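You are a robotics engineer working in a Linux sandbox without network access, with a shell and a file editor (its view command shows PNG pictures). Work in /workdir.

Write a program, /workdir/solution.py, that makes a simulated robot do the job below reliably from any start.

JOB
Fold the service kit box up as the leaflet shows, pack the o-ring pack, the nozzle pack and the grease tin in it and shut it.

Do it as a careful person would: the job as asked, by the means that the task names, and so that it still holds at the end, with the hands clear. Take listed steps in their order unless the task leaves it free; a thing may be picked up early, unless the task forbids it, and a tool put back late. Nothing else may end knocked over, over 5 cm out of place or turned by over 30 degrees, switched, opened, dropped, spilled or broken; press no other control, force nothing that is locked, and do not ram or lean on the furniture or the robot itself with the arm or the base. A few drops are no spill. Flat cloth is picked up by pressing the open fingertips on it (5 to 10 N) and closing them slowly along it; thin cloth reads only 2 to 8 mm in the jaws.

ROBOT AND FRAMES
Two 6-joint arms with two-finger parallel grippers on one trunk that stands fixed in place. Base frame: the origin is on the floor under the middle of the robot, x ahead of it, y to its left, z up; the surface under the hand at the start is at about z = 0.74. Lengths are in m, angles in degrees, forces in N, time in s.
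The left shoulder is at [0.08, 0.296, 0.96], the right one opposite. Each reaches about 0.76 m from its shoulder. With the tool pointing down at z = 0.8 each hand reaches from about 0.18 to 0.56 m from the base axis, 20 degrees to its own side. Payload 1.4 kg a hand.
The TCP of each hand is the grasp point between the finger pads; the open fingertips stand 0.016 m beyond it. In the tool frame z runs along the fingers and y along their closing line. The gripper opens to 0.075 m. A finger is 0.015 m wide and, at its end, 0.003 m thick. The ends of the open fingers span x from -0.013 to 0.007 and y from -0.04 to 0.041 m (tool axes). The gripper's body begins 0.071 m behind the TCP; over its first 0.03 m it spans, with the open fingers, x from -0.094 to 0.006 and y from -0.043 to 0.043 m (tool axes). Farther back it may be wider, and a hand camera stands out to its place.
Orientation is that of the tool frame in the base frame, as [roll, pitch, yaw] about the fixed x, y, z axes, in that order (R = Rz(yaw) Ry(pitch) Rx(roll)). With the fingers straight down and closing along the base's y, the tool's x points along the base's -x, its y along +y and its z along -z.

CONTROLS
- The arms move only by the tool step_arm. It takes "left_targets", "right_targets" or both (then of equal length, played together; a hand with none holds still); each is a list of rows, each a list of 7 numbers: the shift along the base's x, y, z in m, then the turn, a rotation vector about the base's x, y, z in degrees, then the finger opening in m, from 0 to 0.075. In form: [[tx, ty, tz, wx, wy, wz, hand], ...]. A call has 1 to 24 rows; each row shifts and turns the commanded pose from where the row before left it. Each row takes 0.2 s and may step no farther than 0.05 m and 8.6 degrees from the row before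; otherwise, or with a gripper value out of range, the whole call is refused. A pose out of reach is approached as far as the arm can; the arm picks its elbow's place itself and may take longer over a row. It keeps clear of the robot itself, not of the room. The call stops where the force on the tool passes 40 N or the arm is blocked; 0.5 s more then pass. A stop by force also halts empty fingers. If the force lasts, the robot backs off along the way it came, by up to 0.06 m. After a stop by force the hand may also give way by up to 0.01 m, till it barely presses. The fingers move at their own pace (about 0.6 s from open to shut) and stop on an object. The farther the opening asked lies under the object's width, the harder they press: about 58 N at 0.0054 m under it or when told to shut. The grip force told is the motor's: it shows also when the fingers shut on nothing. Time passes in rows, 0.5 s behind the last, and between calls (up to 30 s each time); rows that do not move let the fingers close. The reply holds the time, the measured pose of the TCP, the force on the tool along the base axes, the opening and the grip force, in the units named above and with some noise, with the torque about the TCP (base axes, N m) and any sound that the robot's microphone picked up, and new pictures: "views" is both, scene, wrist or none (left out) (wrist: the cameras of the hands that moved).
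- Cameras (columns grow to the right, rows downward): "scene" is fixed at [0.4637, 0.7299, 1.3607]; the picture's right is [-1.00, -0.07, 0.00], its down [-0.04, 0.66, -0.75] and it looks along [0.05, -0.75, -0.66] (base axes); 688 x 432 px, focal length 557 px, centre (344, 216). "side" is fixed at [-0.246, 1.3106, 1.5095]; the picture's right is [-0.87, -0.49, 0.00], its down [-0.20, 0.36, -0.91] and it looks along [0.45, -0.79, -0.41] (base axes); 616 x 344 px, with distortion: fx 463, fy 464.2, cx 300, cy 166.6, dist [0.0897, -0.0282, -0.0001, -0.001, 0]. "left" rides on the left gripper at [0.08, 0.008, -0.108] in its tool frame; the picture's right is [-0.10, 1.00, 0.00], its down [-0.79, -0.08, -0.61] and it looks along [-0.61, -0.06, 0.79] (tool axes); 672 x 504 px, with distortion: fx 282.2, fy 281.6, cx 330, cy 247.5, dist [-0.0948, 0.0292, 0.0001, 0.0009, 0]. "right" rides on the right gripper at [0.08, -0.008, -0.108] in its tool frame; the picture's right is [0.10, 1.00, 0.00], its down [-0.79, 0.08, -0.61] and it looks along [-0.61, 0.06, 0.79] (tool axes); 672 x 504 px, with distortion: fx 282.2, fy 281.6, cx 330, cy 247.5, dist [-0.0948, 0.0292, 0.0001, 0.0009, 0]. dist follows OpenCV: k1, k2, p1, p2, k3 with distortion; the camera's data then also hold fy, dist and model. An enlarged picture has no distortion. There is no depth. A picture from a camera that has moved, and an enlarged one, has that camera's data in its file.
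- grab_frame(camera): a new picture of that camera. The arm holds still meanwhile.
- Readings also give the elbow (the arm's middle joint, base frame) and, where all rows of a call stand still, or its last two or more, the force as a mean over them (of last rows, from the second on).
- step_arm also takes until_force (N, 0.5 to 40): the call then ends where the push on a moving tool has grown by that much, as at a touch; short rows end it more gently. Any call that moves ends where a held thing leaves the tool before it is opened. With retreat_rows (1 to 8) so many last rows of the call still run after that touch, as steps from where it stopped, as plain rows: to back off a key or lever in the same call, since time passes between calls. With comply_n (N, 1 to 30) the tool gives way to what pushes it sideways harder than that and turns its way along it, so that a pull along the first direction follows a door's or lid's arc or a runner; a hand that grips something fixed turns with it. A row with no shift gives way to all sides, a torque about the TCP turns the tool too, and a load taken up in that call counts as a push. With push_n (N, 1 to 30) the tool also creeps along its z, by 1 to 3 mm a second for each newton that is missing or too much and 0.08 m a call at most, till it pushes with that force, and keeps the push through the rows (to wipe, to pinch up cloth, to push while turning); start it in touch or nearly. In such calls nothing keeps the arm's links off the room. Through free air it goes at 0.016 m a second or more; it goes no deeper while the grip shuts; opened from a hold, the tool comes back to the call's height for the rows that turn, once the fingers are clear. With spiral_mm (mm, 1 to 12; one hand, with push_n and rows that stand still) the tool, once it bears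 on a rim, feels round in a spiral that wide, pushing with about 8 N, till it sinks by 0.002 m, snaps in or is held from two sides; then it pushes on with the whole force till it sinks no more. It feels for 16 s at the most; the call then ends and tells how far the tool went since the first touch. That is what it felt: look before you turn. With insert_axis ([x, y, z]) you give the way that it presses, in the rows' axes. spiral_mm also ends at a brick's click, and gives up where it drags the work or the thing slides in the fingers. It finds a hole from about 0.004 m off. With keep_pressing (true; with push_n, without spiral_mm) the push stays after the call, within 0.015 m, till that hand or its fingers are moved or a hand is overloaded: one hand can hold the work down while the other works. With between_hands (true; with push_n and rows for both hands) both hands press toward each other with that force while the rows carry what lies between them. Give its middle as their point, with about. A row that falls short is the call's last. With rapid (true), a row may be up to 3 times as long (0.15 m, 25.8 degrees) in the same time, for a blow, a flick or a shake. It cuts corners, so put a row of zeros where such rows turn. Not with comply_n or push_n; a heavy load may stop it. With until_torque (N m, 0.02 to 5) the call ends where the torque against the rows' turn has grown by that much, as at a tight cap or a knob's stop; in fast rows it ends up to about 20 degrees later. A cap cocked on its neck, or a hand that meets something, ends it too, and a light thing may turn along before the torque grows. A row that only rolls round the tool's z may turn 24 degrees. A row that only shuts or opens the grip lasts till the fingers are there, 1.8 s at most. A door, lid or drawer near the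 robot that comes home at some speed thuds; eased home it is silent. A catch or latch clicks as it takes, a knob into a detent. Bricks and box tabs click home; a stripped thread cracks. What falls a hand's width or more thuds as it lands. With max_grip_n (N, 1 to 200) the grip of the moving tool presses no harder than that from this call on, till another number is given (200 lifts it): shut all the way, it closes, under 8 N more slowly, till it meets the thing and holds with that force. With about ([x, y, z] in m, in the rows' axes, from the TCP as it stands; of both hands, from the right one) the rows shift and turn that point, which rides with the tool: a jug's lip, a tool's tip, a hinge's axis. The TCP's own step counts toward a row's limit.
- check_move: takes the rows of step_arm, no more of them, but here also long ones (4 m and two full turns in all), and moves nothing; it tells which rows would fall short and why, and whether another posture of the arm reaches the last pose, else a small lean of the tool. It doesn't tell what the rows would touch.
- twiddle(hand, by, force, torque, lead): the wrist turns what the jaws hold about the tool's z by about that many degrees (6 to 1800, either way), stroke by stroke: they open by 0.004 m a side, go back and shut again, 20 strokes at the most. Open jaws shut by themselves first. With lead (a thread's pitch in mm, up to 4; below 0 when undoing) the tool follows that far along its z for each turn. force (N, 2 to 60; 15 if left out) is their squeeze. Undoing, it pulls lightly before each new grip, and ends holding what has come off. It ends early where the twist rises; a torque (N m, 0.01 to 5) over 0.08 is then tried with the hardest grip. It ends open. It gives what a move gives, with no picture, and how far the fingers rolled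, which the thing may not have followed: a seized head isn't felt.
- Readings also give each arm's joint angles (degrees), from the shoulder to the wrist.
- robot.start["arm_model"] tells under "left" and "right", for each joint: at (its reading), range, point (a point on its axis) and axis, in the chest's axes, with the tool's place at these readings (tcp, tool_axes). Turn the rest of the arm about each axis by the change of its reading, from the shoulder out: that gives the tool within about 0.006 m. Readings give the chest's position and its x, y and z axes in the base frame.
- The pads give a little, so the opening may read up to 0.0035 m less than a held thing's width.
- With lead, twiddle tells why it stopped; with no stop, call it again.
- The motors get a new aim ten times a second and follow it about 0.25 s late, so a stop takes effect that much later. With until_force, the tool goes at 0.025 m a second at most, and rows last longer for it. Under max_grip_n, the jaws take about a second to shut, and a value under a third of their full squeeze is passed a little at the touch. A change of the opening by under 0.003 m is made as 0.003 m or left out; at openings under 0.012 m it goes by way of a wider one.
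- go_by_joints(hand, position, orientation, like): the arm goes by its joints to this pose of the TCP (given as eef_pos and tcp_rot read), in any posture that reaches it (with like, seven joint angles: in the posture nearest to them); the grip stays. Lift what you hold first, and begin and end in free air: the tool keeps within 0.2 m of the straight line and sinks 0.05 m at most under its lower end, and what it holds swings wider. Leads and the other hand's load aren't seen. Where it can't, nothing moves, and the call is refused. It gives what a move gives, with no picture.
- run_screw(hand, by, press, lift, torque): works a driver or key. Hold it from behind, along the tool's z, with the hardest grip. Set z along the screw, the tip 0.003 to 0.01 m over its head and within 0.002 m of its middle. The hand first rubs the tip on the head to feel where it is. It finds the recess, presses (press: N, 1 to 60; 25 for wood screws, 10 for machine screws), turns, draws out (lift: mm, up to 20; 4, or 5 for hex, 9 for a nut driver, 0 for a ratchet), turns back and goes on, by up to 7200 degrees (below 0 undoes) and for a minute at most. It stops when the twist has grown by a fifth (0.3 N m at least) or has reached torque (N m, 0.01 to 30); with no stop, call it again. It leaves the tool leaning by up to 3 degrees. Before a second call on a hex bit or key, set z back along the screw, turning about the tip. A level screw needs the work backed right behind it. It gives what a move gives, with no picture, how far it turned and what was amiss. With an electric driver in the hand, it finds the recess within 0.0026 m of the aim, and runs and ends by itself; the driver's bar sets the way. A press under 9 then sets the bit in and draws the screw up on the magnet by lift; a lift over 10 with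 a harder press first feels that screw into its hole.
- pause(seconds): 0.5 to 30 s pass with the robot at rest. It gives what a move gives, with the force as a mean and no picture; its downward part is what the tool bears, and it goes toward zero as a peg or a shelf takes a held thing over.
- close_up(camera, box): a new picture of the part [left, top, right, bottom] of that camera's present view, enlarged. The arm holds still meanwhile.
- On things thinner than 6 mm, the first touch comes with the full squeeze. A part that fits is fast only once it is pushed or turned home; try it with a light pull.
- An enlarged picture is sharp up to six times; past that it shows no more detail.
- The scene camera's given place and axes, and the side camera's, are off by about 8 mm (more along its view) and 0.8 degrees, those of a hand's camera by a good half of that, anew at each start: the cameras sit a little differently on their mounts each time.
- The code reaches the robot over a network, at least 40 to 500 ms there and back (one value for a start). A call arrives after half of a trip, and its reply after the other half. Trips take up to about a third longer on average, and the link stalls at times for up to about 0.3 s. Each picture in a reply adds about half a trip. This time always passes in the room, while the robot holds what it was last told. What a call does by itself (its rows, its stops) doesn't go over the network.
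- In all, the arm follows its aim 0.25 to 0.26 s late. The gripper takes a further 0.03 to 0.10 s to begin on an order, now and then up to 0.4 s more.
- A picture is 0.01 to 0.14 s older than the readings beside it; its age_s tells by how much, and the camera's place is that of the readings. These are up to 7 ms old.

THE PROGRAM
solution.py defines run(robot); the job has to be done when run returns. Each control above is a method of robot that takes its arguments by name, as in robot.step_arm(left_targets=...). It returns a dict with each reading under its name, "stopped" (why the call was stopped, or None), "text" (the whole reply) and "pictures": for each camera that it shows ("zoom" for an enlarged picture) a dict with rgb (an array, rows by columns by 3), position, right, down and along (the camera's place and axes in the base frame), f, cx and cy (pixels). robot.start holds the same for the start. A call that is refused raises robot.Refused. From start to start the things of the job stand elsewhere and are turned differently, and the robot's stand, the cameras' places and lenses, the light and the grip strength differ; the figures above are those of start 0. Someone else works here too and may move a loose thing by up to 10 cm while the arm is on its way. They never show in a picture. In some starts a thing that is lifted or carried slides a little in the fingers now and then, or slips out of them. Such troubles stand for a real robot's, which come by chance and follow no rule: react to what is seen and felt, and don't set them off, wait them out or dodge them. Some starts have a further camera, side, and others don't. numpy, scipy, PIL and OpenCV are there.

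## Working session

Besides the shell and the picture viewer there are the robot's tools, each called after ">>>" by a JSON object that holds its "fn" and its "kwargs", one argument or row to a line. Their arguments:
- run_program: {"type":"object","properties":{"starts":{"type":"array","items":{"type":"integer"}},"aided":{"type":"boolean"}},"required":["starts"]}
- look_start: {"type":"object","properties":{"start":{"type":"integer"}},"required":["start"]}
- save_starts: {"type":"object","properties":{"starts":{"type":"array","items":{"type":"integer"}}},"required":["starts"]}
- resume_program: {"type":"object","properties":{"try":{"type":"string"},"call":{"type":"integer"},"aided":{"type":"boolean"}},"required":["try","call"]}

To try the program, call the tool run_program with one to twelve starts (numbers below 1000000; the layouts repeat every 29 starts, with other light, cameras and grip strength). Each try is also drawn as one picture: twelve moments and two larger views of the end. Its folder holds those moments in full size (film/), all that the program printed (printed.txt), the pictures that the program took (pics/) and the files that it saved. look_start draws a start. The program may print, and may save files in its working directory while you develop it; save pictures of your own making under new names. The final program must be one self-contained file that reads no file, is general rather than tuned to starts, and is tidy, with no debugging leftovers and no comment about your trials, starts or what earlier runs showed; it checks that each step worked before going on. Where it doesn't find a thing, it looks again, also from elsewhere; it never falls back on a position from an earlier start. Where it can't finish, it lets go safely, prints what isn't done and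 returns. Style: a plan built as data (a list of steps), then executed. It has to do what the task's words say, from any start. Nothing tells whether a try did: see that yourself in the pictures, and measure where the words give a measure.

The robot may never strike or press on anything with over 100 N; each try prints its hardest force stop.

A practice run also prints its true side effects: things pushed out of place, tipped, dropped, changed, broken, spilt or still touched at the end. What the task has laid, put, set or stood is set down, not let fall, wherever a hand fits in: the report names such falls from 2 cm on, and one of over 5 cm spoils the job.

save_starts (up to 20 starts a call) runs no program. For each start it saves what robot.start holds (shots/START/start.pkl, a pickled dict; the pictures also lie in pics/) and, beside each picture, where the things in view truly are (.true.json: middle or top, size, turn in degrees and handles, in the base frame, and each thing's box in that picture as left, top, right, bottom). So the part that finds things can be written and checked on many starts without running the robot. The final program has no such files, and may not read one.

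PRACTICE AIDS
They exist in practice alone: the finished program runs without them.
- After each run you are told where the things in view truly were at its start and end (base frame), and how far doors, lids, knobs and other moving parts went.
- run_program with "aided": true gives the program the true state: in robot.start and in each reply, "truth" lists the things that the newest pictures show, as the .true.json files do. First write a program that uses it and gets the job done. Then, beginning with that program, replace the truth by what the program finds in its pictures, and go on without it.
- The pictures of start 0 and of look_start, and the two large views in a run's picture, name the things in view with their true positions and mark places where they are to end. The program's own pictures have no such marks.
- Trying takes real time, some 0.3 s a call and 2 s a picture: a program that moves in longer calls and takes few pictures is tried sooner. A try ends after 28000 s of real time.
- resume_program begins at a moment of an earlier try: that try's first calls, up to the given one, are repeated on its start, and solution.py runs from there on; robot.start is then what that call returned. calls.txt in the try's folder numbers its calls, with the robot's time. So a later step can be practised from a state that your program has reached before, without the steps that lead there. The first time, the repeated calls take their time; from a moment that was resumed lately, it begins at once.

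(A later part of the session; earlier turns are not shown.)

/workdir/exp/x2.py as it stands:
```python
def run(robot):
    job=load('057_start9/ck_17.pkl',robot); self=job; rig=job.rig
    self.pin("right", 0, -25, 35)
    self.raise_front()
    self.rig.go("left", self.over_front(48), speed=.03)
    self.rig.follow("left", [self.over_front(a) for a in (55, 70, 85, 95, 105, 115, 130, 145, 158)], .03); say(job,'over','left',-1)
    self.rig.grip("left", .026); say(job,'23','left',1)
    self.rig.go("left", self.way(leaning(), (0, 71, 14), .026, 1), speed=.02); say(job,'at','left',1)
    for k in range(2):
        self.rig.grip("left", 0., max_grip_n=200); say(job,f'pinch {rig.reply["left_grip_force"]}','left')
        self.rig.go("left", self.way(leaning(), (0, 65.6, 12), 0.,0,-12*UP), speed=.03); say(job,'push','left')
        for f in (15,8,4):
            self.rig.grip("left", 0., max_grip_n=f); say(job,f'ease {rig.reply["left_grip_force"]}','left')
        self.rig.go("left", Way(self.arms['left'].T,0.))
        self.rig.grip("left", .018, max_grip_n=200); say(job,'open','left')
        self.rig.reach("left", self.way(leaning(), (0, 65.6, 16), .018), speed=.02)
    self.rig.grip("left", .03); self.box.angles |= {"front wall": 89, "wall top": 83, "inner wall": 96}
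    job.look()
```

```bash
cd /workdir && wc -l src/*.py exp/dev.py exp/x2.py && cat build.sh && cat src/kin.py src/card.py
```

```text
   49 src/body.py
   77 src/card.py
  187 src/find.py
  130 src/kin.py
  265 src/motion.py
  345 src/task.py
  277 src/track.py
   51 src/vision.py
  444 src/work.py
  120 exp/dev.py
   18 exp/x2.py
 1963 total
#!/bin/bash
cd /workdir; cat src/kin.py src/card.py src/vision.py src/motion.py src/body.py src/track.py src/find.py src/work.py src/task.py "$@" > solution.py; python3 -c "import runpy; runpy.run_path('solution.py')['run']" && echo built
import copy
import re
from collections import namedtuple
from contextlib import suppress
from functools import partial

import numpy as np
import cv2
from scipy.ndimage import map_coordinates
from scipy.optimize import least_squares
from scipy.spatial.transform import Rotation

HANDS = ("left", "right")
SIGN = {"left": 1, "right": -1}
OTHER = {"left": "right", "right": "left"}


def rotvec(v):
    return cv2.Rodrigues(np.asarray(v, float))[0]


def logrot(R):
    return Rotation.from_matrix(R).as_rotvec()


def rx(deg):
    return rotvec([np.radians(deg), 0, 0])


def ry(deg):
    return rotvec([0, np.radians(deg), 0])


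def rz(deg):
    return rotvec([0, 0, np.radians(deg)])


def cosd(deg):
    return np.cos(np.radians(deg))


def sind(deg):
    return np.sin(np.radians(deg))


def pose(R=None, p=(0, 0, 0)):
    T = np.eye(4)
    if R is not None:
        T[:3, :3] = R
    T[:3, 3] = p
    return T


def yaw_of(T):
    return np.degrees(np.arctan2(T[1, 0], T[0, 0]))


def inv(T):
    return pose(T[:3, :3].T, -T[:3, :3].T @ T[:3, 3])


def apply(T, p):
    return np.asarray(p, float) @ T[:3, :3].T + T[:3, 3]


def turn_about(point, axis, rad):
    R = rotvec(np.asarray(axis, float) * rad)
    return pose(R, point - R @ point)


def unit(v):
    v = np.asarray(v, float)
    return v / np.linalg.norm(v)


def difference(A, B):
    """Shift and rotation vector that lead from pose A to pose B."""
    return np.r_[B[:3, 3] - A[:3, 3], logrot(B[:3, :3] @ A[:3, :3].T)]


def shifted(T, d):
    return pose(rotvec(d[3:]) @ T[:3, :3], T[:3, 3] + d[:3])


class Chain:
    """Kinematics of one arm, from the model that the robot reports."""

    REAL = [0, 1, 3, 4, 5, 6]

    def __init__(self, start, hand):
        m = start["arm_model"][hand]
        chest = pose(np.array(start["chest axes"]).T, start["chest position"])
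        self.q0 = np.radians(np.array(m["at"])[self.REAL])
        self.limits = np.radians(np.array(m["range"])[self.REAL])
        self.points = apply(chest, np.array(m["point"])[self.REAL])
        self.axes = np.array([unit(chest[:3, :3] @ m["axis"][i]) for i in self.REAL])
        tool = Rotation.from_matrix(np.array(m["tool_axes"]).T).as_matrix()
        self.tool = chest @ pose(tool, m["tcp"])

    def frames(self, q):
        T, points, axes = np.eye(4), [], []
        for point, axis, dq in zip(self.points, self.axes, q - self.q0):
            points.append(apply(T, point))
            axes.append(T[:3, :3] @ axis)
            T = T @ turn_about(point, axis, dq)
        return T @ self.tool, np.array(points), np.array(axes)

    def fk(self, q):
        return self.frames(q)[0]

    def jacobian(self, q):
        T, points, axes = self.frames(q)
        return T, np.vstack([np.cross(axes, T[:3, 3] - points).T, axes.T])

    def ik(self, goal, q, limits=None):
        """Joint angles for a pose. At a joint's limit the tool leans rather than miss its place."""
        low, high = (self.limits if limits is None else limits).T
        weight = np.array([1, 1, 1, .03, .03, .03])
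        q = np.clip(q, low, high)
        for _ in range(60):
            T, J = self.jacobian(q)
            e = difference(T, goal) * weight
            J = J * weight[:, None]
            for _ in range(2):
                dq = np.linalg.solve(J.T @ J + 1e-6 * np.eye(6), J.T @ e)
                J = J * ~((q <= low) & (dq < 0) | (q >= high) & (dq > 0))
            if np.abs(dq).max() < 2e-5:
                break
            q = np.clip(q + dq * min(1, .3 / np.abs(dq).max()), low, high)
        return q


# ---------------------------------------------------------------- the card
# Box frame: origin on the table under the middle of the floor, x from the front wall to the
# lid, y to the left, z up. Outlines are those of the flat blank, in mm.

TABLE = 0.74
CARD = 0.003


def mirrored(points):
    return [(x, -y) for x, y in points[::-1]]


def both_halves(points):
    return points + mirrored(points)


def card_panels():
    """name: (parent, a point of the hinge, hinge axis, outline clockwise from above)."""
    panels = {
        "floor": (None, None, None, both_halves([(-69.1, 86.5), (69.1, 86.5)])),
        "front wall": ("floor", (-69.1, 0), (0, 1), both_halves([(-114.8, 87.9), (-69.1, 87.9)])),
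        "wall top": ("front wall", (-114, 0), (0, 1), both_halves([(-120.9, 83.9), (-114, 83.9)])),
        "inner wall": ("wall top", (-120.9, 0), (0, 1), both_halves(
            [(-163.8, 31.3), (-166.8, 32.8), (-166.8, 63.7), (-163.8, 65.2), (-163.8, 80.9), (-120.9, 83.9)])),
        "back wall": ("floor", (69.1, 0), (0, -1), both_halves([(69.1, 86.7), (114.9, 86.7)])),
        "lid": ("back wall", (114, 0), (0, -1), both_halves([(114, 83), (243.6, 83)])),
        "tuck": ("lid", (242.6, 0), (0, -1), both_halves([(242.6, 77.9), (280.4, 65.8)])),
    }
    for hand, s in zip(HANDS, (1, -1)):
        for name, parent, point, axis, outline in (
                ("side", "floor", (0, 86.5), (s, 0), [(-66.3, 86.5), (-66.3, 131.8), (66.3, 131.8), (66.3, 86.5)]),
                ("front ear", hand + " side", (-65.7, 110), (0, 1),
                 [(-65.7, 89.8), (-124.3, 89.8), (-124.3, 119.7), (-104.1, 129.8), (-65.7, 129.8)]),
                ("back ear", hand + " side", (65.7, 110), (0, -1),
                 [(65.7, 129.8), (98.7, 129.9), (119.1, 119.8), (119.1, 89.8), (65.7, 89.8)]),
                ("wing", "lid", (178, 82), (s, 0),
                 [(121, 82), (122.4, 89.8), (129.8, 99.9), (144.2, 110.4), (161.7, 119.4), (222.5, 119.4), (237, 82)])):
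            panels[f"{hand} {name}"] = (parent, (point[0], s * point[1]), axis, outline if s > 0 else mirrored(outline))
    return panels


PANELS = card_panels()
HINGES = [name for name in PANELS if name != "floor"]
SLOT = [(-60, 29.4), (-60, 65.2), (-64.5, 65.2), (-64.5, 29.4)]


def hinge_line(name):
    _, point, axis, _ = PANELS[name]
    return np.array([point[0] / 1000, point[1] / 1000, CARD / 2]), np.array([axis[0], axis[1], 0.])


class Box:
    """Where the card lies and how far each of its creases is bent (degrees)."""

    def __init__(self, T, angles=None):
        self.T = T
        self.angles = dict.fromkeys(HINGES, 0.) | (angles or {})

    def bent(self, angles, still="floor"):
        """The card with other angles, one panel staying where it is."""
        box = Box(self.T, self.angles | angles)
        if still != "floor":
            box.T = self.frames()[still] @ inv(box.frames()[still]) @ box.T
        return box

    def frames(self):
        """For each panel, the pose that takes points of the flat blank to the base frame."""
        F = {"floor": self.T}
        for name in HINGES:
            F[name] = F[PANELS[name][0]] @ turn_about(*hinge_line(name), np.radians(self.angles[name]))
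        return F

    def at(self, x, y, z, panel="floor"):
        """A point given in mm on the flat blank, carried along by a panel."""
        return apply(self.T if panel == "floor" else self.frames()[panel], np.array([x, y, z]) / 1000)
```

```bash
cd /workdir && cat src/motion.py src/body.py
```

```text
# ---------------------------------------------------------------- moving the arms

DOWN = np.diag([-1., 1., -1.])
TIP = np.array([0, 0, .016])
UP = np.array([0, 0, 1.])
OPEN = 0.075


def leaning(roll=0, pitch=0, yaw=0):
    """Tool axes: fingers down, then pointing to the left by roll and ahead by pitch."""
    return rx(roll) @ ry(-pitch) @ rz(yaw) @ DOWN


def tool_at(R, tips):
    return pose(R, tips - R @ TIP)


def read_pose(reply, hand):
    R = Rotation.from_euler("xyz", reply[hand + "_tcp_rot"], degrees=True).as_matrix()
    return pose(R, reply[hand + "_eef_pos"])


class Trouble(Exception):
    """A step cannot go on as planned."""


class Arm:
    """One arm: its readings, their calibration, and the lead that its soft joints need."""

    FRICTION = np.radians([.43, .45, 1., 1.05, 1.1, .95])
    FRICTION_PER_LOAD = np.radians([0, .16, 0, 0, 0, 0])
    SAG = np.radians([0, -.25, -.15, 0, 0, 0])
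    STIFFNESS = np.array([80., 80, 80, 10, 10, 10])
    MOST_LEAD = np.radians(9)
    BACKLASH = np.radians([.13, .1, .04, .06, .07, .08])

    def __init__(self, start, hand):
        self.hand = hand
        self.chain = Chain(start, hand)
        self.q = self.chain.q0
        self.side = np.zeros(6)
        self.push = np.zeros(3)
        self.aim = read_pose(start, hand)
        self.aim_known = False
        self.grip = start[hand + "_opening"]
        self.read(start)
        self.told_mount = inv(self.aim) @ View(start["pictures"][hand]).told
        self.mount = self.told_mount
        self.offsets = np.zeros(6)
        self.base = np.eye(4)
        self.flange = np.eye(4)
        self.shoulder = self.chain.points[0]

    def read(self, reply):
        self.q = self.chain.ik(read_pose(reply, self.hand), self.q)
        self.opening = reply[self.hand + "_opening"]
        self.force = np.array(reply[self.hand + "_contact_force"])

    def true_pose(self, q, side=0):
        return self.base @ self.chain.fk(q + self.offsets - side * self.BACKLASH) @ self.flange

    @property
    def T(self):
        return self.true_pose(self.q, self.side)

    @property
    def camera(self):
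        return self.T @ self.mount

    def joints_for(self, T, q, lean=8):
        """Joint readings for a true pose, which the tool may miss by this lean."""
        goal = inv(self.base) @ T @ inv(self.flange)
        q = self.chain.ik(goal, q + self.offsets, self.chain.limits + self.offsets[:, None] + np.radians([4, -4]))
        d = difference(self.chain.fk(q), goal)
        if np.linalg.norm(d[:3]) > .003 or np.degrees(np.linalg.norm(d[3:])) > lean:
            raise Trouble(f"the {self.hand} hand does not reach {T[:3, 3].round(3)}")
        return q - self.offsets

    def reaches(self, *poses):
        try:
            for T in poses:
                self.joints_for(T, self.chain.ik(tool_at(DOWN, (.35, T[1, 3], .85)), self.chain.q0), .5)
        except Trouble:
            return False
        return True

    def stiffness(self, shift):
        """The force that the soft joints give for a shift of the tool."""
        J = self.chain.jacobian(self.q)[1][:3]
        return np.linalg.solve(J / self.STIFFNESS @ J.T, shift)

    def shoulder_load(self, q):
        T, P, A = self.chain.frames(q)
        masses = zip((1, .9, .6, .6), ((P[1] + P[2]) / 2, (P[2] + P[3]) / 2, (P[4] + P[5]) / 2, apply(T, [-.044, 0, -.1])))
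        return abs(sum(np.cross(p - P[1], [0, 0, -9.8 * m]) @ A[1] for m, p in masses))

    def lead(self, q, side):
        return side * (self.FRICTION + self.FRICTION_PER_LOAD * self.shoulder_load(q)) + self.SAG

    def aims_along(self, ways):
        """The commanded poses that make the tool follow these waypoints, and the last sides."""
        q, side, aims = self.q, self.side.copy(), []
        turned = q - side * self.BACKLASH
        for way in ways:
            q = self.joints_for(way.T, q)
            step = q - turned
            moving = np.abs(step) > np.radians(.06)
            side = np.where(step * side > 0, side, np.where(moving, np.sign(step), side))
            turned = np.where(step * side > 0, q, turned)
            extra = self.chain.jacobian(q)[1][:3].T @ way.push / self.STIFFNESS
            extra /= max(np.abs(extra).max() / self.MOST_LEAD, 1)
            side = np.where(~moving & (np.abs(extra) > np.radians(.15)), np.sign(extra), side)
            aims.append(self.chain.fk(q + side * self.BACKLASH + self.lead(q, side) + extra))
        return aims, side

    def steps_along(self, ways, speed):
        steps = [Way(self.T, self.grip, self.push)]
        for way in ways:
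            steps += steps[-1].steps_to(way, speed)
        return steps[1:]

    def rows_along(self, steps):
        """The rows of step_arm for these steps, and the state that they leave the arm in.

        The fingers answer sooner than the arm, so they get their orders a row later.
        """
        aims, side = self.aims_along(steps)
        rows, last = [], self.aim
        openings = [self.grip] + [float(np.clip(way.opening, 0, OPEN)) for way in steps]
        for aim, opening in zip(aims + aims[-1:], openings):
            d = difference(last, aim)
            n = int(max(np.linalg.norm(d[:3]) / .048, np.degrees(np.linalg.norm(d[3:])) / 8.4)) + 1
            rows += [[*map(float, d[:3] / n), *map(float, np.degrees(d[3:] / n)), opening]] * n
            last = aim
        return rows, (last, side, rows[-1][6], steps[-1].push)


class Way:
    """A waypoint: true pose of the tool, finger opening, and the push that it is to give."""

    def __init__(self, T, opening=None, push=(0, 0, 0)):
        self.T, self.opening, self.push = T, opening, np.array(push, float)

    def moved(self, shift, push=(0, 0, 0)):
        return Way(pose(self.T[:3, :3], self.T[:3, 3] + shift), self.opening, push)

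    def steps_to(self, other, speed):
        """Waypoints a row apart up to the other, the fingertips going straight."""
        tip = pose(None, TIP)
        d = difference(self.T @ tip, other.T @ tip)
        turn = np.linalg.norm(d[3:])
        opening = self.opening if other.opening is None else other.opening
        n = int(max(max(np.linalg.norm(d[:3]), .1 * turn) / (speed * .2), turn / .11,
                    np.linalg.norm(other.push - self.push) / 4)) + 1
        return [Way(shifted(self.T @ tip, d * t) @ inv(tip), self.opening + t * (opening - self.opening),
                    self.push + t * (other.push - self.push)) for t in np.arange(1, n + 1) / n]


class Rig:
    """Both arms and the calls to the robot."""

    def __init__(self, robot):
        self.robot = robot
        self.reply = robot.start
        self.arms = {hand: Arm(robot.start, hand) for hand in HANDS}
        self.clicks = 0

    @property
    def troubles(self):
        return Trouble, self.robot.Refused

    def take(self, reply):
        self.reply = reply
        self.clicks += reply["text"].count("click")
        for arm in self.arms.values():
            arm.read(reply)
            if reply["stopped"]:
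                arm.aim, arm.side, arm.push = read_pose(reply, arm.hand), np.zeros(6), np.zeros(3)
            if reply["stopped"] or f"{arm.hand} hand out of reach" in reply["text"]:
                arm.aim_known = False
        if any(float(short) > .004 for short in re.findall(r"short by ([\d.]+) m", reply["text"])):
            for arm in self.arms.values():
                arm.aim, arm.side, arm.push, arm.aim_known = read_pose(reply, arm.hand), np.zeros(6), np.zeros(3), False
            raise Trouble("a hand fell short of its way")
        return reply

    def move(self, paths, speed=.1, **options):
        """Take hands through lists of waypoints, together.

        Card that slides out from between open fingers ends a call too; the move then goes on.
        """
        pressing = {hand: [Way(arm.T, arm.grip, arm.push)] for hand, arm in self.arms.items()
                    if hand not in paths and arm.push.any()}
        paths = {hand: self.arms[hand].steps_along(ways, speed) for hand, ways in paths.items()}
        while True:
            plans = {hand: self.arms[hand].rows_along(ways) for hand, ways in paths.items()}
            count = max(len(rows) for rows, _ in plans.values())
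            count += count > 4
            rows = {hand + "_targets": rows + [[0] * 6 + rows[-1][6:]] * (count - len(rows))
                    for hand, (rows, _) in plans.items()}
            for k in range(0, count, 24):
                reply = self.take(self.robot.step_arm(**{name: part[k:k + 24] for name, part in rows.items()}, **options))
                if reply["stopped"]:
                    break
            else:
                for hand, (_, end) in plans.items():
                    arm = self.arms[hand]
                    arm.aim, arm.side, arm.grip, arm.push = end
                return
            if "until_force" in options:
                return
            if "left the tool" not in reply["stopped"] or all(self.arms[hand].grip == 0 for hand in paths):
                raise Trouble(reply["stopped"])
            if pressing:
                self.move(pressing)
            row = k + int(re.search(r"row (\d+)", reply["text"]).group(1))
            paths = {hand: ways[min(row, len(ways)) - 1:] for hand, ways in paths.items()}

    def go(self, hand, *ways, speed=.1, **options):
        self.move({hand: ways}, speed, **options)

    def reach(self, hand, *ways, speed=.1, within=.0012):
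        """Go through free air and correct what the joints' friction leaves at the end."""
        self.go(hand, *ways, speed=speed)
        for _ in range(4):
            if np.linalg.norm(apply(self.arms[hand].T, TIP) - apply(ways[-1].T, TIP)) < within:
                break
            self.go(hand, ways[-1])

    def follow(self, hand, ways, speed=.04, within=.0015, most=(6, 6, 10)):
        """Go through waypoints against a load, pushing harder where the tool falls behind."""
        arm, more = self.arms[hand], np.zeros(3)
        for way in ways:
            for _ in range(3):
                self.go(hand, Way(way.T, way.opening, way.push + more), speed=speed)
                error = apply(way.T, TIP) - apply(arm.T, TIP)
                more = np.clip(more + .7 * arm.stiffness(error), np.negative(most), most)
                if np.linalg.norm(error) < within:
                    break

    def reset(self, hand, T):
        """Command a pose outright, so that the aim is known again."""
        arm = self.arms[hand]
        aim = arm.chain.fk(arm.joints_for(T, arm.q))
        reply = self.robot.go_by_joints(
            hand=hand, position=aim[:3, 3].tolist(), like=self.reply[hand + "_joint angles"],
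            orientation=Rotation.from_matrix(aim[:3, :3]).as_euler("xyz", degrees=True).tolist())
        arm.aim, arm.side, arm.push, arm.aim_known = aim, np.zeros(6), np.zeros(3), True
        self.take(reply)

    def back_off(self, hand):
        """Ease a hand's push, let go of the card and draw back along the fingers."""
        arm = self.arms[hand]
        ease = difference(arm.aim, read_pose(self.reply, hand)) * arm.push.any() / 4
        back = np.r_[-.035 * arm.T[:3, 2] + .012 * UP, 0, 0, 0] / 4
        arm.grip = float(min(arm.opening + .012 * (arm.opening > .001), OPEN))
        arm.aim, arm.push, arm.aim_known = shifted(arm.aim, 4 * (ease + back)), np.zeros(3), False
        rows = [[*map(float, d[:3]), *map(float, np.degrees(d[3:])), arm.grip] for d in [ease] * 4 + [back] * 4]
        self.take(self.robot.step_arm(**{hand + "_targets": rows}))

    def grip(self, hand, opening, **options):
        self.arms[hand].grip = opening
        return self.take(self.robot.step_arm(**{hand + "_targets": [[0] * 6 + [float(opening)]] * 2}, **options))


# ---------------------------------------------------------------- the shape of the arms

def block(x, y, z):
    return np.array(np.meshgrid(x, y, z)).reshape(3, -1).T / 1000


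def ball(centre, radius):
    d = np.array([v for v in block(*[(-1, 0, 1)] * 3) if v.any()])
    return centre + radius * d / np.linalg.norm(d, axis=1, keepdims=True)


FINGER_SECTIONS = [(16, -4.3, 2.2), (0, -15, 4.5), (-15, -29, 8), (-31, -48, 15), (-50, -80, 22)]


def hand_parts(opening):
    """Convex pieces of a hand in its tool frame, each as its corners."""
    parts = [block((-94, 7), (-50, 50), (-71, -101)), block((-75, -13), (-31, 31), (-101, -190)),
             block((-14, 90), (-16, 16), (-112, -128)), block((76, 108), (-24, 24), (-108, -138))]
    for s in (1, -1):
        y = s * opening * 500
        sections = [block((x, 7), (y, y + s * thick), z) for z, x, thick in FINGER_SECTIONS]
        parts += [np.vstack(pair) for pair in zip(sections, sections[1:])]
        parts.append(block((-94, 8), (y - s * 3, y + s * 23), (-50, -71)))
    return parts


def arm_parts(arm):
    """Convex pieces of a whole arm in the base frame."""
    _, P, A = arm.chain.frames(arm.q + arm.offsets)
    P = apply(arm.base, P)
    links = [(P[1], .05, P[2], .055), (P[2], .055, P[3], .045), (P[3], .048, P[4], .042), (P[4], .042, P[5], .036)]
    return [apply(arm.T, part) for part in hand_parts(arm.opening)] + [
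        np.vstack([ball(a, r), ball(b, t)]) for a, r, b, t in links]


def silhouette(view, parts, margin):
    """Mask of the pixels that convex pieces cover."""
    mask = np.zeros(view.rgb.shape[:2], np.uint8)
    for part in parts:
        a, b = np.triu_indices(len(part), 1)
        if apply(inv(view.T), part)[:, 2].min() < .05:
            part = np.vstack([part[a] + t * (part[b] - part[a]) for t in np.linspace(0, 1, 9)])
        p = apply(inv(view.T), part)
        ahead = (p[:, 2] > .01) & (np.hypot(p[:, 0], p[:, 1]) < 2.5 * p[:, 2])
        if ahead.sum() > 2:
            cv2.fillConvexPoly(mask, cv2.convexHull(view.project(part[ahead]).round().astype(np.int32)), 1)
    return cv2.dilate(mask, np.ones((2 * margin + 1,) * 2, np.uint8))
```

```bash
cd /workdir && cat src/work.py
```

```text
# ---------------------------------------------------------------- folding

ENDS = {"front": -1, "back": 1}


class Folder:
    """The moves that fold the card. Places are in mm on the flat blank or in the box frame."""

    def __init__(self, rig, box):
        self.rig, self.arms, self.box = rig, rig.arms, box

    @property
    def frame(self):
        """The box frame, turned by quarters so that it runs with the base's axes."""
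        return self.box.T @ pose(rz(-90 * round(yaw_of(self.box.T) / 90)))

    def way(self, R, point, opening, finger=0, push=(0, 0, 0), frame=None):
        """Waypoint with one fingertip (finger = 1 or -1 along the tool's y) or their middle at a point."""
        frame = self.frame if frame is None else frame
        tip = TIP + [0, finger * opening / 2, 0]
        return Way(frame @ pose(R, np.divide(point, 1000) - R @ tip), opening, self.frame[:3, :3] @ push)

    def tip(self, hand, finger=0):
        arm = self.arms[hand]
        return apply(inv(self.frame) @ arm.T, TIP + [0, finger * arm.opening / 2, 0]) * 1000

    def wait(self, seconds):
        self.rig.take(self.rig.robot.pause(seconds=seconds))

    def rise(self, hand, height):
        """Waypoints that take a hand straight up till its fingertips are that high above the table."""
        arm = self.arms[hand]
        here = Way(arm.T, arm.grip)
        return [here, here.moved(UP * max(TABLE + height - apply(arm.T, TIP)[2], 0))]

    def approach(self, hand, way, height=.075, within=.0012):
        """Go over the box to a waypoint, and down to it."""
        above = way.moved(UP * max(TABLE + height - apply(way.T, TIP)[2], 0))
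        self.rig.go(hand, *self.rise(hand, height), above, speed=.2)
        self.rig.reach(hand, way, speed=.08, within=within)

    def park(self, *hands):
        """Take hands up and aside to where their cameras see the box, with the fingers shut."""
        hands = [hand for hand in hands if np.linalg.norm(difference(self.arms[hand].T, PARK[hand])) > .02]
        if hands:
            over = {hand: self.rise(hand, .11) for hand in hands}
            self.rig.move({hand: [*over[hand], Way(PARK[hand], 0.)] for hand in hands}, .2)
        for hand in hands:
            if not self.arms[hand].aim_known:
                self.rig.reset(hand, Way(PARK[hand]).moved(np.array([.01, 0, -.015])).T)
                self.rig.go(hand, Way(PARK[hand], 0.))

    def hold(self, hand, x, y, lean=30, force=18, opening=.07):
        """Pin the card to the table with both fingertips, one behind the other."""
        R = leaning(-SIGN[hand] * lean, 0, -SIGN[hand] * 90)
        touch = 3 + 6.5 * sind(lean)
        self.approach(hand, self.way(R, (x, y, touch + 9), opening), within=.002)
        self.rig.go(hand, self.way(R, (x, y, touch - 2), opening), self.way(R, (x, y, touch), opening, push=-force * UP), speed=.02)

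    def pin(self, hand, x, y, lean=25, force=18, top=3):
        """Pin the card to the table with the shut fingers."""
        R = leaning(-SIGN[hand] * lean, 5)
        self.approach(hand, self.way(R, (x, y, top + 10), 0.), within=.002)
        self.rig.go(hand, self.way(R, (x, y, top - 1), 0.),
                    self.way(R, (x, y, top + 1), 0., push=force * np.array([0, -.18 * SIGN[hand], -1])), speed=.02)

    def carry(self, hand, target, lift=.006):
        """Take the box, which this hand grips, to another place on the table."""
        arm, middle = self.arms[hand], pose(None, (.058, 0, 0))
        grip = inv(self.box.T @ middle) @ arm.T
        d = difference(self.box.T @ middle, target @ middle)
        ways = [Way(shifted(self.box.T @ middle, d * t) @ grip, arm.grip) for t in np.linspace(0, 1, 10)]
        self.rig.go(hand, *[way.moved(UP * lift) for way in ways], ways[-1], speed=.08)
        self.box.T = arm.T @ inv(middle @ grip)
        self.box.T = pose(rz(yaw_of(self.box.T)), (*self.box.T[:2, 3], TABLE))

    def let_go(self, hand):
        self.rig.go(hand, *self.rise(hand, apply(self.arms[hand].T, TIP)[2] - TABLE + .018), speed=.04)

    # The sides. A flap that lies flat gives a finger no way under it. So it is pinned, and the
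    # rest of the blank is tilted about its crease, after which it stands up a little.

    def lift_edge(self, hand, hinge, span, push, top=50, opening=.06, rolls=(-6, 16)):
        """Lift an edge on this hand's side with a fingertip, about a crease that is pinned."""
        s = SIGN[hand]

        def on_edge(angle, push, out=0, up=0):
            R = leaning(s * np.interp(angle, (0, top), rolls), .25 * angle)
            point = (0, s * (hinge + span * cosd(angle) + out), span * sind(angle) + up)
            return self.way(R, point, opening, s, (0, -s * push * cosd(angle), -push * sind(angle) - 2 * (angle + up == 0)))

        self.approach(hand, on_edge(0, 0, 5, 8))
        self.rig.go(hand, on_edge(0, 0, 5, .1), on_edge(0, 0, 5), on_edge(0, 1), on_edge(0, push), speed=.02)
        self.rig.go(hand, *[on_edge(a, push) for a in np.linspace(0, top, 11)[1:]], speed=.07)
        self.wait(8)
        self.rig.go(hand, *[on_edge(a, .6 * push) for a in np.linspace(top, 15, 8)[1:]], on_edge(10, 0), on_edge(10, 0, 15, 1), speed=.07)

    def flap_frame(self, hand, flap, angles, still="floor"):
        """Frame on a flap's crease that runs with the base's axes if the flap lies flat on this hand's side."""
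        point, axis = hinge_line(flap)
        x = SIGN[hand] * axis
        return self.box.bent(angles, still).frames()[flap] @ pose(np.c_[x, np.cross(UP, x), UP], point)

    def on_flap(self, hand, flap, angles, radius, pitch=0, opening=0., press=0, still="floor", along=0, push=(0, 0, 0)):
        """Waypoint in line with a flap, the card being bent to these angles."""
        s = SIGN[hand]
        return self.way(leaning(-s * 90, pitch), (along, s * radius, 0), opening, 0, push - press * UP,
                        self.flap_frame(hand, flap, angles, still))

    def on_side(self, hand, *args, **more):
        return self.on_flap(hand, hand + " side", *args, **more)

    def swing_side(self, hand, end, radius, pitch=0, press=0):
        start = self.box.angles[hand + " side"]
        angles = np.linspace(start, end, int(abs(end - start) / 9) + 2)[1:]
        self.rig.go(hand, *[self.on_side(hand, {hand + " side": a}, radius, pitch, 0., press) for a in angles], speed=.08)
        self.box.angles[hand + " side"] = end

    def take_flap(self, hand, flap, width, crease):
        """Slide a finger under a flap that stands up a little on a crease, and grip it."""
        s, opening = SIGN[hand], .014
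        slope = max(38, self.box.angles[crease])
        R = leaning(s * (slope - 90))
        edge = apply(inv(self.frame) @ self.flap_frame(hand, flap, {}), (0, s * width / 1000, 0)) * 1000 - [0, 0, 1.5]
        depth = min((edge[2] + 1.5 - 4) / sind(slope) + 2, 20)
        under = edge + R[:, 2] * depth
        under[2] = max(under[2] - 2, 4)
        self.approach(hand, self.way(R, (0, edge[1] + s * 8, under[2]), opening, s))
        self.rig.go(hand, self.way(R, under, opening, s), speed=.02)
        self.rig.go(hand, self.on_flap(hand, flap, {crease: slope}, width - depth, 0, opening), speed=.03)
        self.rig.grip(hand, 0.)
        self.box.angles[crease] = slope
        return width - depth

    def take_side(self, hand):
        """Grip a side, and raise it if it hardly stands up. Tells how far from its crease it is held."""
        side = hand + " side"
        if self.box.angles[side] > 35:
            self.approach(hand, self.on_side(hand, {}, 60, 0, .026), within=.003)
            self.rig.reach(hand, self.on_side(hand, {}, 20, 0, .026), speed=.05)
            self.rig.grip(hand, 0.)
            return 20
        radius = self.take_flap(hand, side, 45.3, side)
        self.swing_side(hand, 105, radius, 0, 2)
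        self.swing_side(hand, 50, radius)
        return radius

    def lift_right_side(self):
        self.hold("right", 0, -112, 20)
        self.lift_edge("left", -86.5, 218.3, 6)
        self.let_go("right")
        self.box.angles["right side"] = 10

    def lift_left_side(self):
        radius = self.take_side("right")
        self.swing_side("right", 50, radius)
        self.hold("left", 0, 112, 20)
        self.tilt_by_side("right", radius)
        self.box.angles["left side"] = 12
        self.park("left")
        self.set_side("right")

    def stand_side(self, hand):
        self.take_side(hand)
        self.set_side(hand)

    def tilt_by_side(self, hand, radius):
        """Tilt the blank by the side that this hand grips, while the other side is pinned."""
        far = OTHER[hand] + " side"
        up = [self.on_side(hand, {far: a, hand + " side": 50 - .4 * a}, radius, 0, still=far) for a in range(0, 57, 7)]
        self.rig.go(hand, *up[1:], speed=.08)
        self.wait(8)
        self.rig.go(hand, *up[:1:-1], speed=.08)
        self.let_go(OTHER[hand])
        self.rig.go(hand, up[0], speed=.08)

    def set_side(self, hand):
        """Bend a raised side well over, so that it springs back to upright."""
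        radius, pitch = 22, 33
        self.rig.grip(hand, .016)
        self.rig.reach(hand, self.on_side(hand, {}, radius, pitch, .016))
        self.rig.grip(hand, 0.)
        self.swing_side(hand, 141, radius, pitch, 3)
        self.wait(20)
        self.swing_side(hand, 83, radius, pitch)
        self.rig.grip(hand, .02)
        self.rig.go(hand, self.on_side(hand, {}, 60, pitch, .02))

    # The ears. A fresh crease is stiffer than the side's folded one, so it is first bent in the
    # grip; then the ear is swept round and pinched toward the side.

    def crease_ear(self, hand, end):
        s, e, ear = SIGN[hand], ENDS[end], f"{hand} {end} ear"

        def on_ear(angle, side, opening=0., height=26):
            frame = self.box.bent({ear: angle, hand + " side": side}).frames()[ear]
            return self.way(leaning(-s * 90, 13 * e), (e * 98, s * (86.5 + height), 1.5), opening, frame=frame)

        angle, side = self.box.angles[ear], self.box.angles[hand + " side"]
        self.approach(hand, on_ear(angle, side, .024), within=.002)
        self.rig.grip(hand, 0.)
        self.rig.go(hand, *[on_ear(a, 88) for a in np.linspace(angle, 68, 8)[1:]], on_ear(55, 88), on_ear(42, 86), speed=.08)
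        self.rig.grip(hand, .02)
        self.box.angles[ear] = 32

    def set_ear(self, hand, end, over):
        s, e, ear = SIGN[hand], ENDS[end], f"{hand} {end} ear"
        hinge = np.array([e * 65.7, s * 86.5])
        finger = np.array([(x, -s * y, z - 16) for z, flare, thick in FINGER_SECTIONS for x in (flare, 6.5) for y in (0, thick)])
        finger = np.vstack([np.linspace(a, b, 8) for a, b in zip(finger, finger[4:])])

        def behind(angle, push=0, clear=0):
            def by(angles, values):
                return np.interp(angle, angles, values)

            R = leaning(0, 12 if e > 0 else by((50, 100), (-13, 0)))
            along, ahead = np.array([e * cosd(angle), -s * sind(angle)]), np.array([-e * sind(angle), -s * cosd(angle)])
            corners = finger @ R.T
            front = (corners[corners[:, 2] < 16, :2] @ ahead).max()
            point = hinge + along * by((90, 130), (40, 33 + 3 * e)) - ahead * (1.5 + front + clear)
            gap = by((70, 105), (104, 88.5)) - s * point[1]
            return self.way(R, (*point, 27), gap / 1000, -s, (*ahead * push * by((40, 70, 100, 130), (0, 1, 1, 0)), 0))

        angle = self.box.angles[ear]
        self.approach(hand, behind(angle, clear=12), within=.002)
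        self.rig.go(hand, *[behind(a, 1) for a in np.linspace(angle, over, 13)], speed=.04)
        self.wait(15)
        self.rig.go(hand, *[behind(a) for a in np.linspace(over, 78, 9)[1:]], speed=.05)
        self.box.angles[ear] = 92

    def fold_ear(self, hand, end):
        angle = self.box.angles[f"{hand} {end} ear"]
        self.hold(OTHER[hand], 60 if end == "front" else -12, -55 * SIGN[hand], opening=.06)
        if angle < 22:
            self.crease_ear(hand, end)
        self.set_ear(hand, end, 155 if angle < 55 else 165)
        self.rig.go(hand, *self.rise(hand, .1))
        self.let_go(OTHER[hand])

    # The front, with the box turned so that it lies to the left.

    def turn_box(self, target):
        radius = self.take_side("left")
        self.swing_side("left", 100, radius)
        self.carry("left", target)
        self.rig.grip("left", .026)
        self.box.angles["left side"] = 84

    def lift_front(self):
        self.pin("right", 0, 0)
        self.lift_edge("left", 69.1, 94.7, 9)
        self.box.angles["front wall"] = 13

    def roll_front(self, over=112):
        """Raise the front wall, grip its flap right down to the upper crease and bend that."""
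        self.pin("right", 0, -25, 35)
        radius = self.take_flap("left", "inner wall", 42.9, "front wall")
        angles = np.linspace(self.box.angles["front wall"], 85, 7)[1:]
        self.rig.go("left", *[self.on_flap("left", "inner wall", {"front wall": a}, radius, 0, 0., 1) for a in angles], speed=.06)

        def on_top(angle, press=0, opening=0.):
            return self.on_flap("left", "wall top", {"front wall": max(85 - angle, 3), "wall top": angle}, 2.5, 0, opening, press)

        self.rig.grip("left", .014)
        self.rig.reach("left", on_top(0, 0, .014), speed=.04)
        self.rig.grip("left", 0.)
        self.rig.go("left", *[on_top(a, min(a / 4, 5)) for a in np.linspace(0, 82, 11)[1:]], speed=.05)
        self.park("right")
        self.rig.go("left", *[on_top(a, 5) for a in np.linspace(82, over, 6)[1:]], speed=.05)
        self.wait(15)
        self.rig.go("left", *[on_top(a, 2) for a in np.linspace(over, 70, 7)[1:]], speed=.06)
        self.rig.grip("left", .03)
        self.rig.go("left", *self.rise("left", .09))
        self.box.angles |= {"front wall": 12, "wall top": 62}

    def lock_front(self):
        """Fold the inner wall down over the ears and pinch its tabs into the floor's slots."""
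        self.pin("right", 0, -25, 35)
        self.raise_front()
        self.rig.go("left", self.over_front(48), speed=.03)
        self.rig.follow("left", [self.over_front(a) for a in (55, 70, 85, 95, 105, 115, 130, 145, 160, 172)], .03)
        self.rig.grip("left", .023)
        self.rig.go("left", self.way(leaning(), (0, 71, 8), .023, 1, -UP), speed=.02)
        self.rig.grip("left", 0.)
        self.rig.grip("left", .03)
        self.box.angles |= {"front wall": 89, "wall top": 83, "inner wall": 96}

    def behind_front(self, angle, push=0, out=0):
        """The outer finger under or behind the front wall, the inner one high over the flap."""
        R = leaning(np.interp(angle, (40, 85), (-40, -50)))
        along, outward = np.array([0, cosd(angle), sind(angle)]), np.array([0, sind(angle), -cosd(angle)])
        face = np.array([0, 69.1, 1.5]) + 1.5 * outward
        corner = face + 47 * along
        point = face + 39 * along if angle > 50 else corner + R[:, 2] * min(10.5, (corner[2] - 4) / sind(50))
        return self.way(R, point + [0, out, 0], OPEN, 1, -push * outward)

    def raise_front(self):
        """Wedge the outer finger under the front wall and push it upright."""
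        angle = self.box.angles["front wall"]
        self.approach("left", self.behind_front(angle, out=12))
        self.rig.go("left", *[self.behind_front(a, min(3.5, (a - angle) / 6)) for a in np.linspace(angle, 88, 13)], speed=.05)

    def over_front(self, angle, front=89):
        """The outer finger behind the upright front wall, the inner one on the inner wall."""
        top = min(angle, 90)
        frames = self.box.bent({"front wall": front, "wall top": top, "inner wall": angle - top}).frames()
        inner = apply(inv(self.frame) @ frames["inner wall"], (-.152, 0, 0)) * 1000
        height = min(inner[2], 40)
        across = np.array([0, 70.6 + height * cosd(front), height]) - inner
        R = leaning(np.degrees(np.arctan2(across[2], across[1])))
        push = 0, np.interp(angle, (60, 95), (-3.5, -.5)), -np.interp(angle, (60, 90, 105, 180), (0, 4, 8, 6))
        return self.way(R, inner, np.linalg.norm(across) / 1000, -1, push)

    # The lid, which lies to the right.

    def on_front(self, opening=0., tip=0):
        """Waypoint astride the finished front wall, the box being tipped over its foot."""
        return self.way(leaning(), (0, 65.6, 24), opening, frame=self.tipping(tip) @ self.frame)

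    def grip_front(self):
        self.approach("left", self.on_front(.035))
        self.rig.grip("left", 0.)

    def shift_tray(self, target):
        self.grip_front()
        self.carry("left", target, .003)
        self.rig.grip("left", .035)

    def tipping(self, angle):
        return turn_about(self.box.at(-70.6, 0, 0), -self.box.T[:3, 1], np.radians(angle))

    def on_wing(self, side, angle, back, opening=0., out=0, tip=0, push=0):
        """Waypoint that takes a wing by its end, the fingers pointing along its crease."""
        s, wing = SIGN[side], side + " wing"
        frames = self.box.bent({wing: angle, "back wall": back}).frames()
        R = rz(s * 10) @ np.array([[0, 0, -1], [-s, 0, 0], [0, s, 0]])
        way = self.way(R, (209 + out, s * 110, 1.5), opening, frame=self.tipping(tip) @ frames[wing])
        way.push = push * frames["lid"][:3, :3] @ (1, 0, 1)
        return way

    def take_wing(self, side, angle, tip=0):
        back, now = self.box.angles["back wall"], self.box.angles[side + " wing"]
        lag = apply(self.on_wing(side, now, back, tip=tip).T, TIP) - apply(self.on_wing(side, angle, back, tip=tip).T, TIP)
        self.approach("right", self.on_wing(side, angle + 14, back, .04, 42, tip).moved(lag), .12, .004)
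        self.rig.reach("right", self.on_wing(side, angle, back, .04, 0, tip).moved(lag), within=.002)
        self.rig.grip("right", 0.)

    def raise_back(self):
        """Tip the box till a finger fits under a wing, and hold the lid up while the box goes down."""
        self.rig.go("left", *[self.on_front(tip=a) for a in (7, 14, 20)])
        self.take_wing("left", 18, 20)
        steps = np.linspace(0, 1, 9)[1:]
        self.rig.move({"left": [self.on_front(tip=20 - 20 * t) for t in steps],
                       "right": [self.on_wing("left", 18, 32 * t, tip=20 - 20 * t, push=2) for t in steps]})
        self.box.angles["back wall"] = 32

    def set_wing(self, side, start, high, over=150):
        """Twist the gripped wing well over, while the back wall goes up to high."""
        back = self.box.angles["back wall"]
        angles = np.linspace(start, over, 14)
        self.rig.go("right", *[self.on_wing(side, a, np.interp(a, (start, 90, over), (back, 48, high)), push=2.5) for a in angles])
        self.wait(15)
        self.rig.go("right", *[self.on_wing(side, a, b) for a, b in np.linspace((over, high), (88, 35), 7)[1:]])
        self.rig.grip("right", .03)
        self.rig.go("right", self.on_wing(side, 88, 35, .03, 85))
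        self.box.angles |= {side + " wing": 88, "back wall": 33}

    def fold_wing(self, side):
        """The left hand holds the tray while the right one bends a wing."""
        start, high = (18, 76) if side == "left" else (27, 68)
        start = max(start, self.box.angles[side + " wing"])
        self.grip_front()
        if self.box.angles["back wall"] < 20:
            self.raise_back()
        else:
            self.take_wing(side, start)
        self.set_wing(side, start, high)
        self.rig.grip("left", .035)

    def bend_tuck(self, over=105):
        """Take the tuck and lower the lid under it, which bends its crease."""
        back = self.box.angles["back wall"]

        def on_tuck(angle, opening=0., radius=20):
            angles = {"tuck": angle, "back wall": np.interp(angle, (0, 30, over), (back, back - 5, 22))}
            return self.on_flap("right", "tuck", angles, radius, 27, opening)

        angle = self.box.angles["tuck"]
        self.grip_front()
        self.approach("right", on_tuck(angle, .04, 55), .12, .004)
        self.rig.reach("right", on_tuck(angle, .04), within=.002)
        self.rig.grip("right", 0.)
        self.rig.go("right", *[on_tuck(a) for a in np.linspace(angle, over, 10)[1:]])
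        self.wait(10)
        self.rig.go("right", *[self.on_flap("right", "tuck", {"tuck": a, "back wall": b}, 20, 27)
                               for a, b in np.linspace((over, 22), (60, back), 6)[1:]])
        self.rig.grip("right", .03)
        self.box.angles["tuck"] = 60
        self.rig.go("right", self.on_flap("right", "tuck", {}, 55, 27, .03))
        self.rig.grip("left", .035)

    def on_lid(self, lid, back=90, push=0, clear=6, press=0):
        """The inner fingertip on the outside of the lid, the outer one over its crease."""
        F = inv(self.frame) @ self.box.bent({"lid": lid, "back wall": back}).frames()["lid"]
        R = leaning(min(np.interp(back, (35, 60), (76, 68)), 180 - lid - back - clear), np.interp(back, (40, 75), (26, 5)))
        force = push * (F[:3, 2] + .3 * F[:3, 0] * (lid > 0)) + press * np.array([0, .25, -1])
        return self.way(R, apply(F, (.19, 0, 0)) * 1000, np.interp(back, (35, 70), (.03, .071)), 1, force)

    def lower_lid(self):
        """Push the back wall upright and the lid down till its wings are in, and hold it there."""
        lid, back = self.box.angles["lid"], self.box.angles["back wall"]
        start = self.on_lid(lid, back - 5)
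        self.approach("right", start.moved(-.055 * start.T[:3, 2]), .12, .004)
        self.rig.go("right", start, self.on_lid(lid, back))
        self.rig.go("right", *[self.on_lid(lid, b, 1.7) for b in np.linspace(back, 90, 8)[1:]], speed=.08)
        for a in (20, 38, 48, 58):
            self.rig.follow("right", [self.on_lid(a, 90, 2.8)], .05, .003, (3, 3, 3))
        self.rig.go("right", self.on_lid(60, 90, 2, 0), self.on_lid(60, 90, 0, -2, 15), speed=.03)
        self.box.angles |= {"lid": 62, "back wall": 90}

    def on_tuck(self, angle, lid, out=0):
        """The left hand's shut fingers on the outside of the tuck."""
        F = inv(self.frame) @ self.box.bent({"tuck": angle, "lid": lid}).frames()["tuck"]
        push = .15 * max(angle - self.box.angles["tuck"], 0)
        return self.way(leaning(-45, 5), apply(F, (.2706, 0, -.001 - out / 1000)) * 1000, 0., 0, push * F[:3, 2])

    def tuck_in(self):
        angle, lid = self.box.angles["tuck"], self.box.angles["lid"]
        here = Way(self.arms["left"].T, 0.)
        self.rig.go("left", here, here.moved(-.04 * here.T[:3, 2]), self.on_tuck(angle, lid, 25), self.on_tuck(angle, lid, 5))
        for a, b in ((angle + 12, lid + 2), (88, 66), (102, 68), (103, 74)):
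            self.rig.follow("left", [self.on_tuck(a, b)], .03, .002, (3, 5, 5))
        self.rig.go("right", *[self.on_lid(a, 90, 0, -1, 15) for a in (66, 72, 78, 83)], speed=.04)
        self.rig.go("left", Way(self.arms["left"].T, 0.), self.on_tuck(90, 74, 30))
        self.rig.go("right", self.on_lid(90, 90, 0, 0, 12), self.on_lid(90, 90, 0, 5, 10), speed=.04)
        self.let_go("right")
        self.box.angles |= {"lid": 91, "back wall": 89, "tuck": 86}

    def shut(self):
        self.pin("left", 0, 66, 50, 15, 48)
        self.lower_lid()
        self.tuck_in()
```

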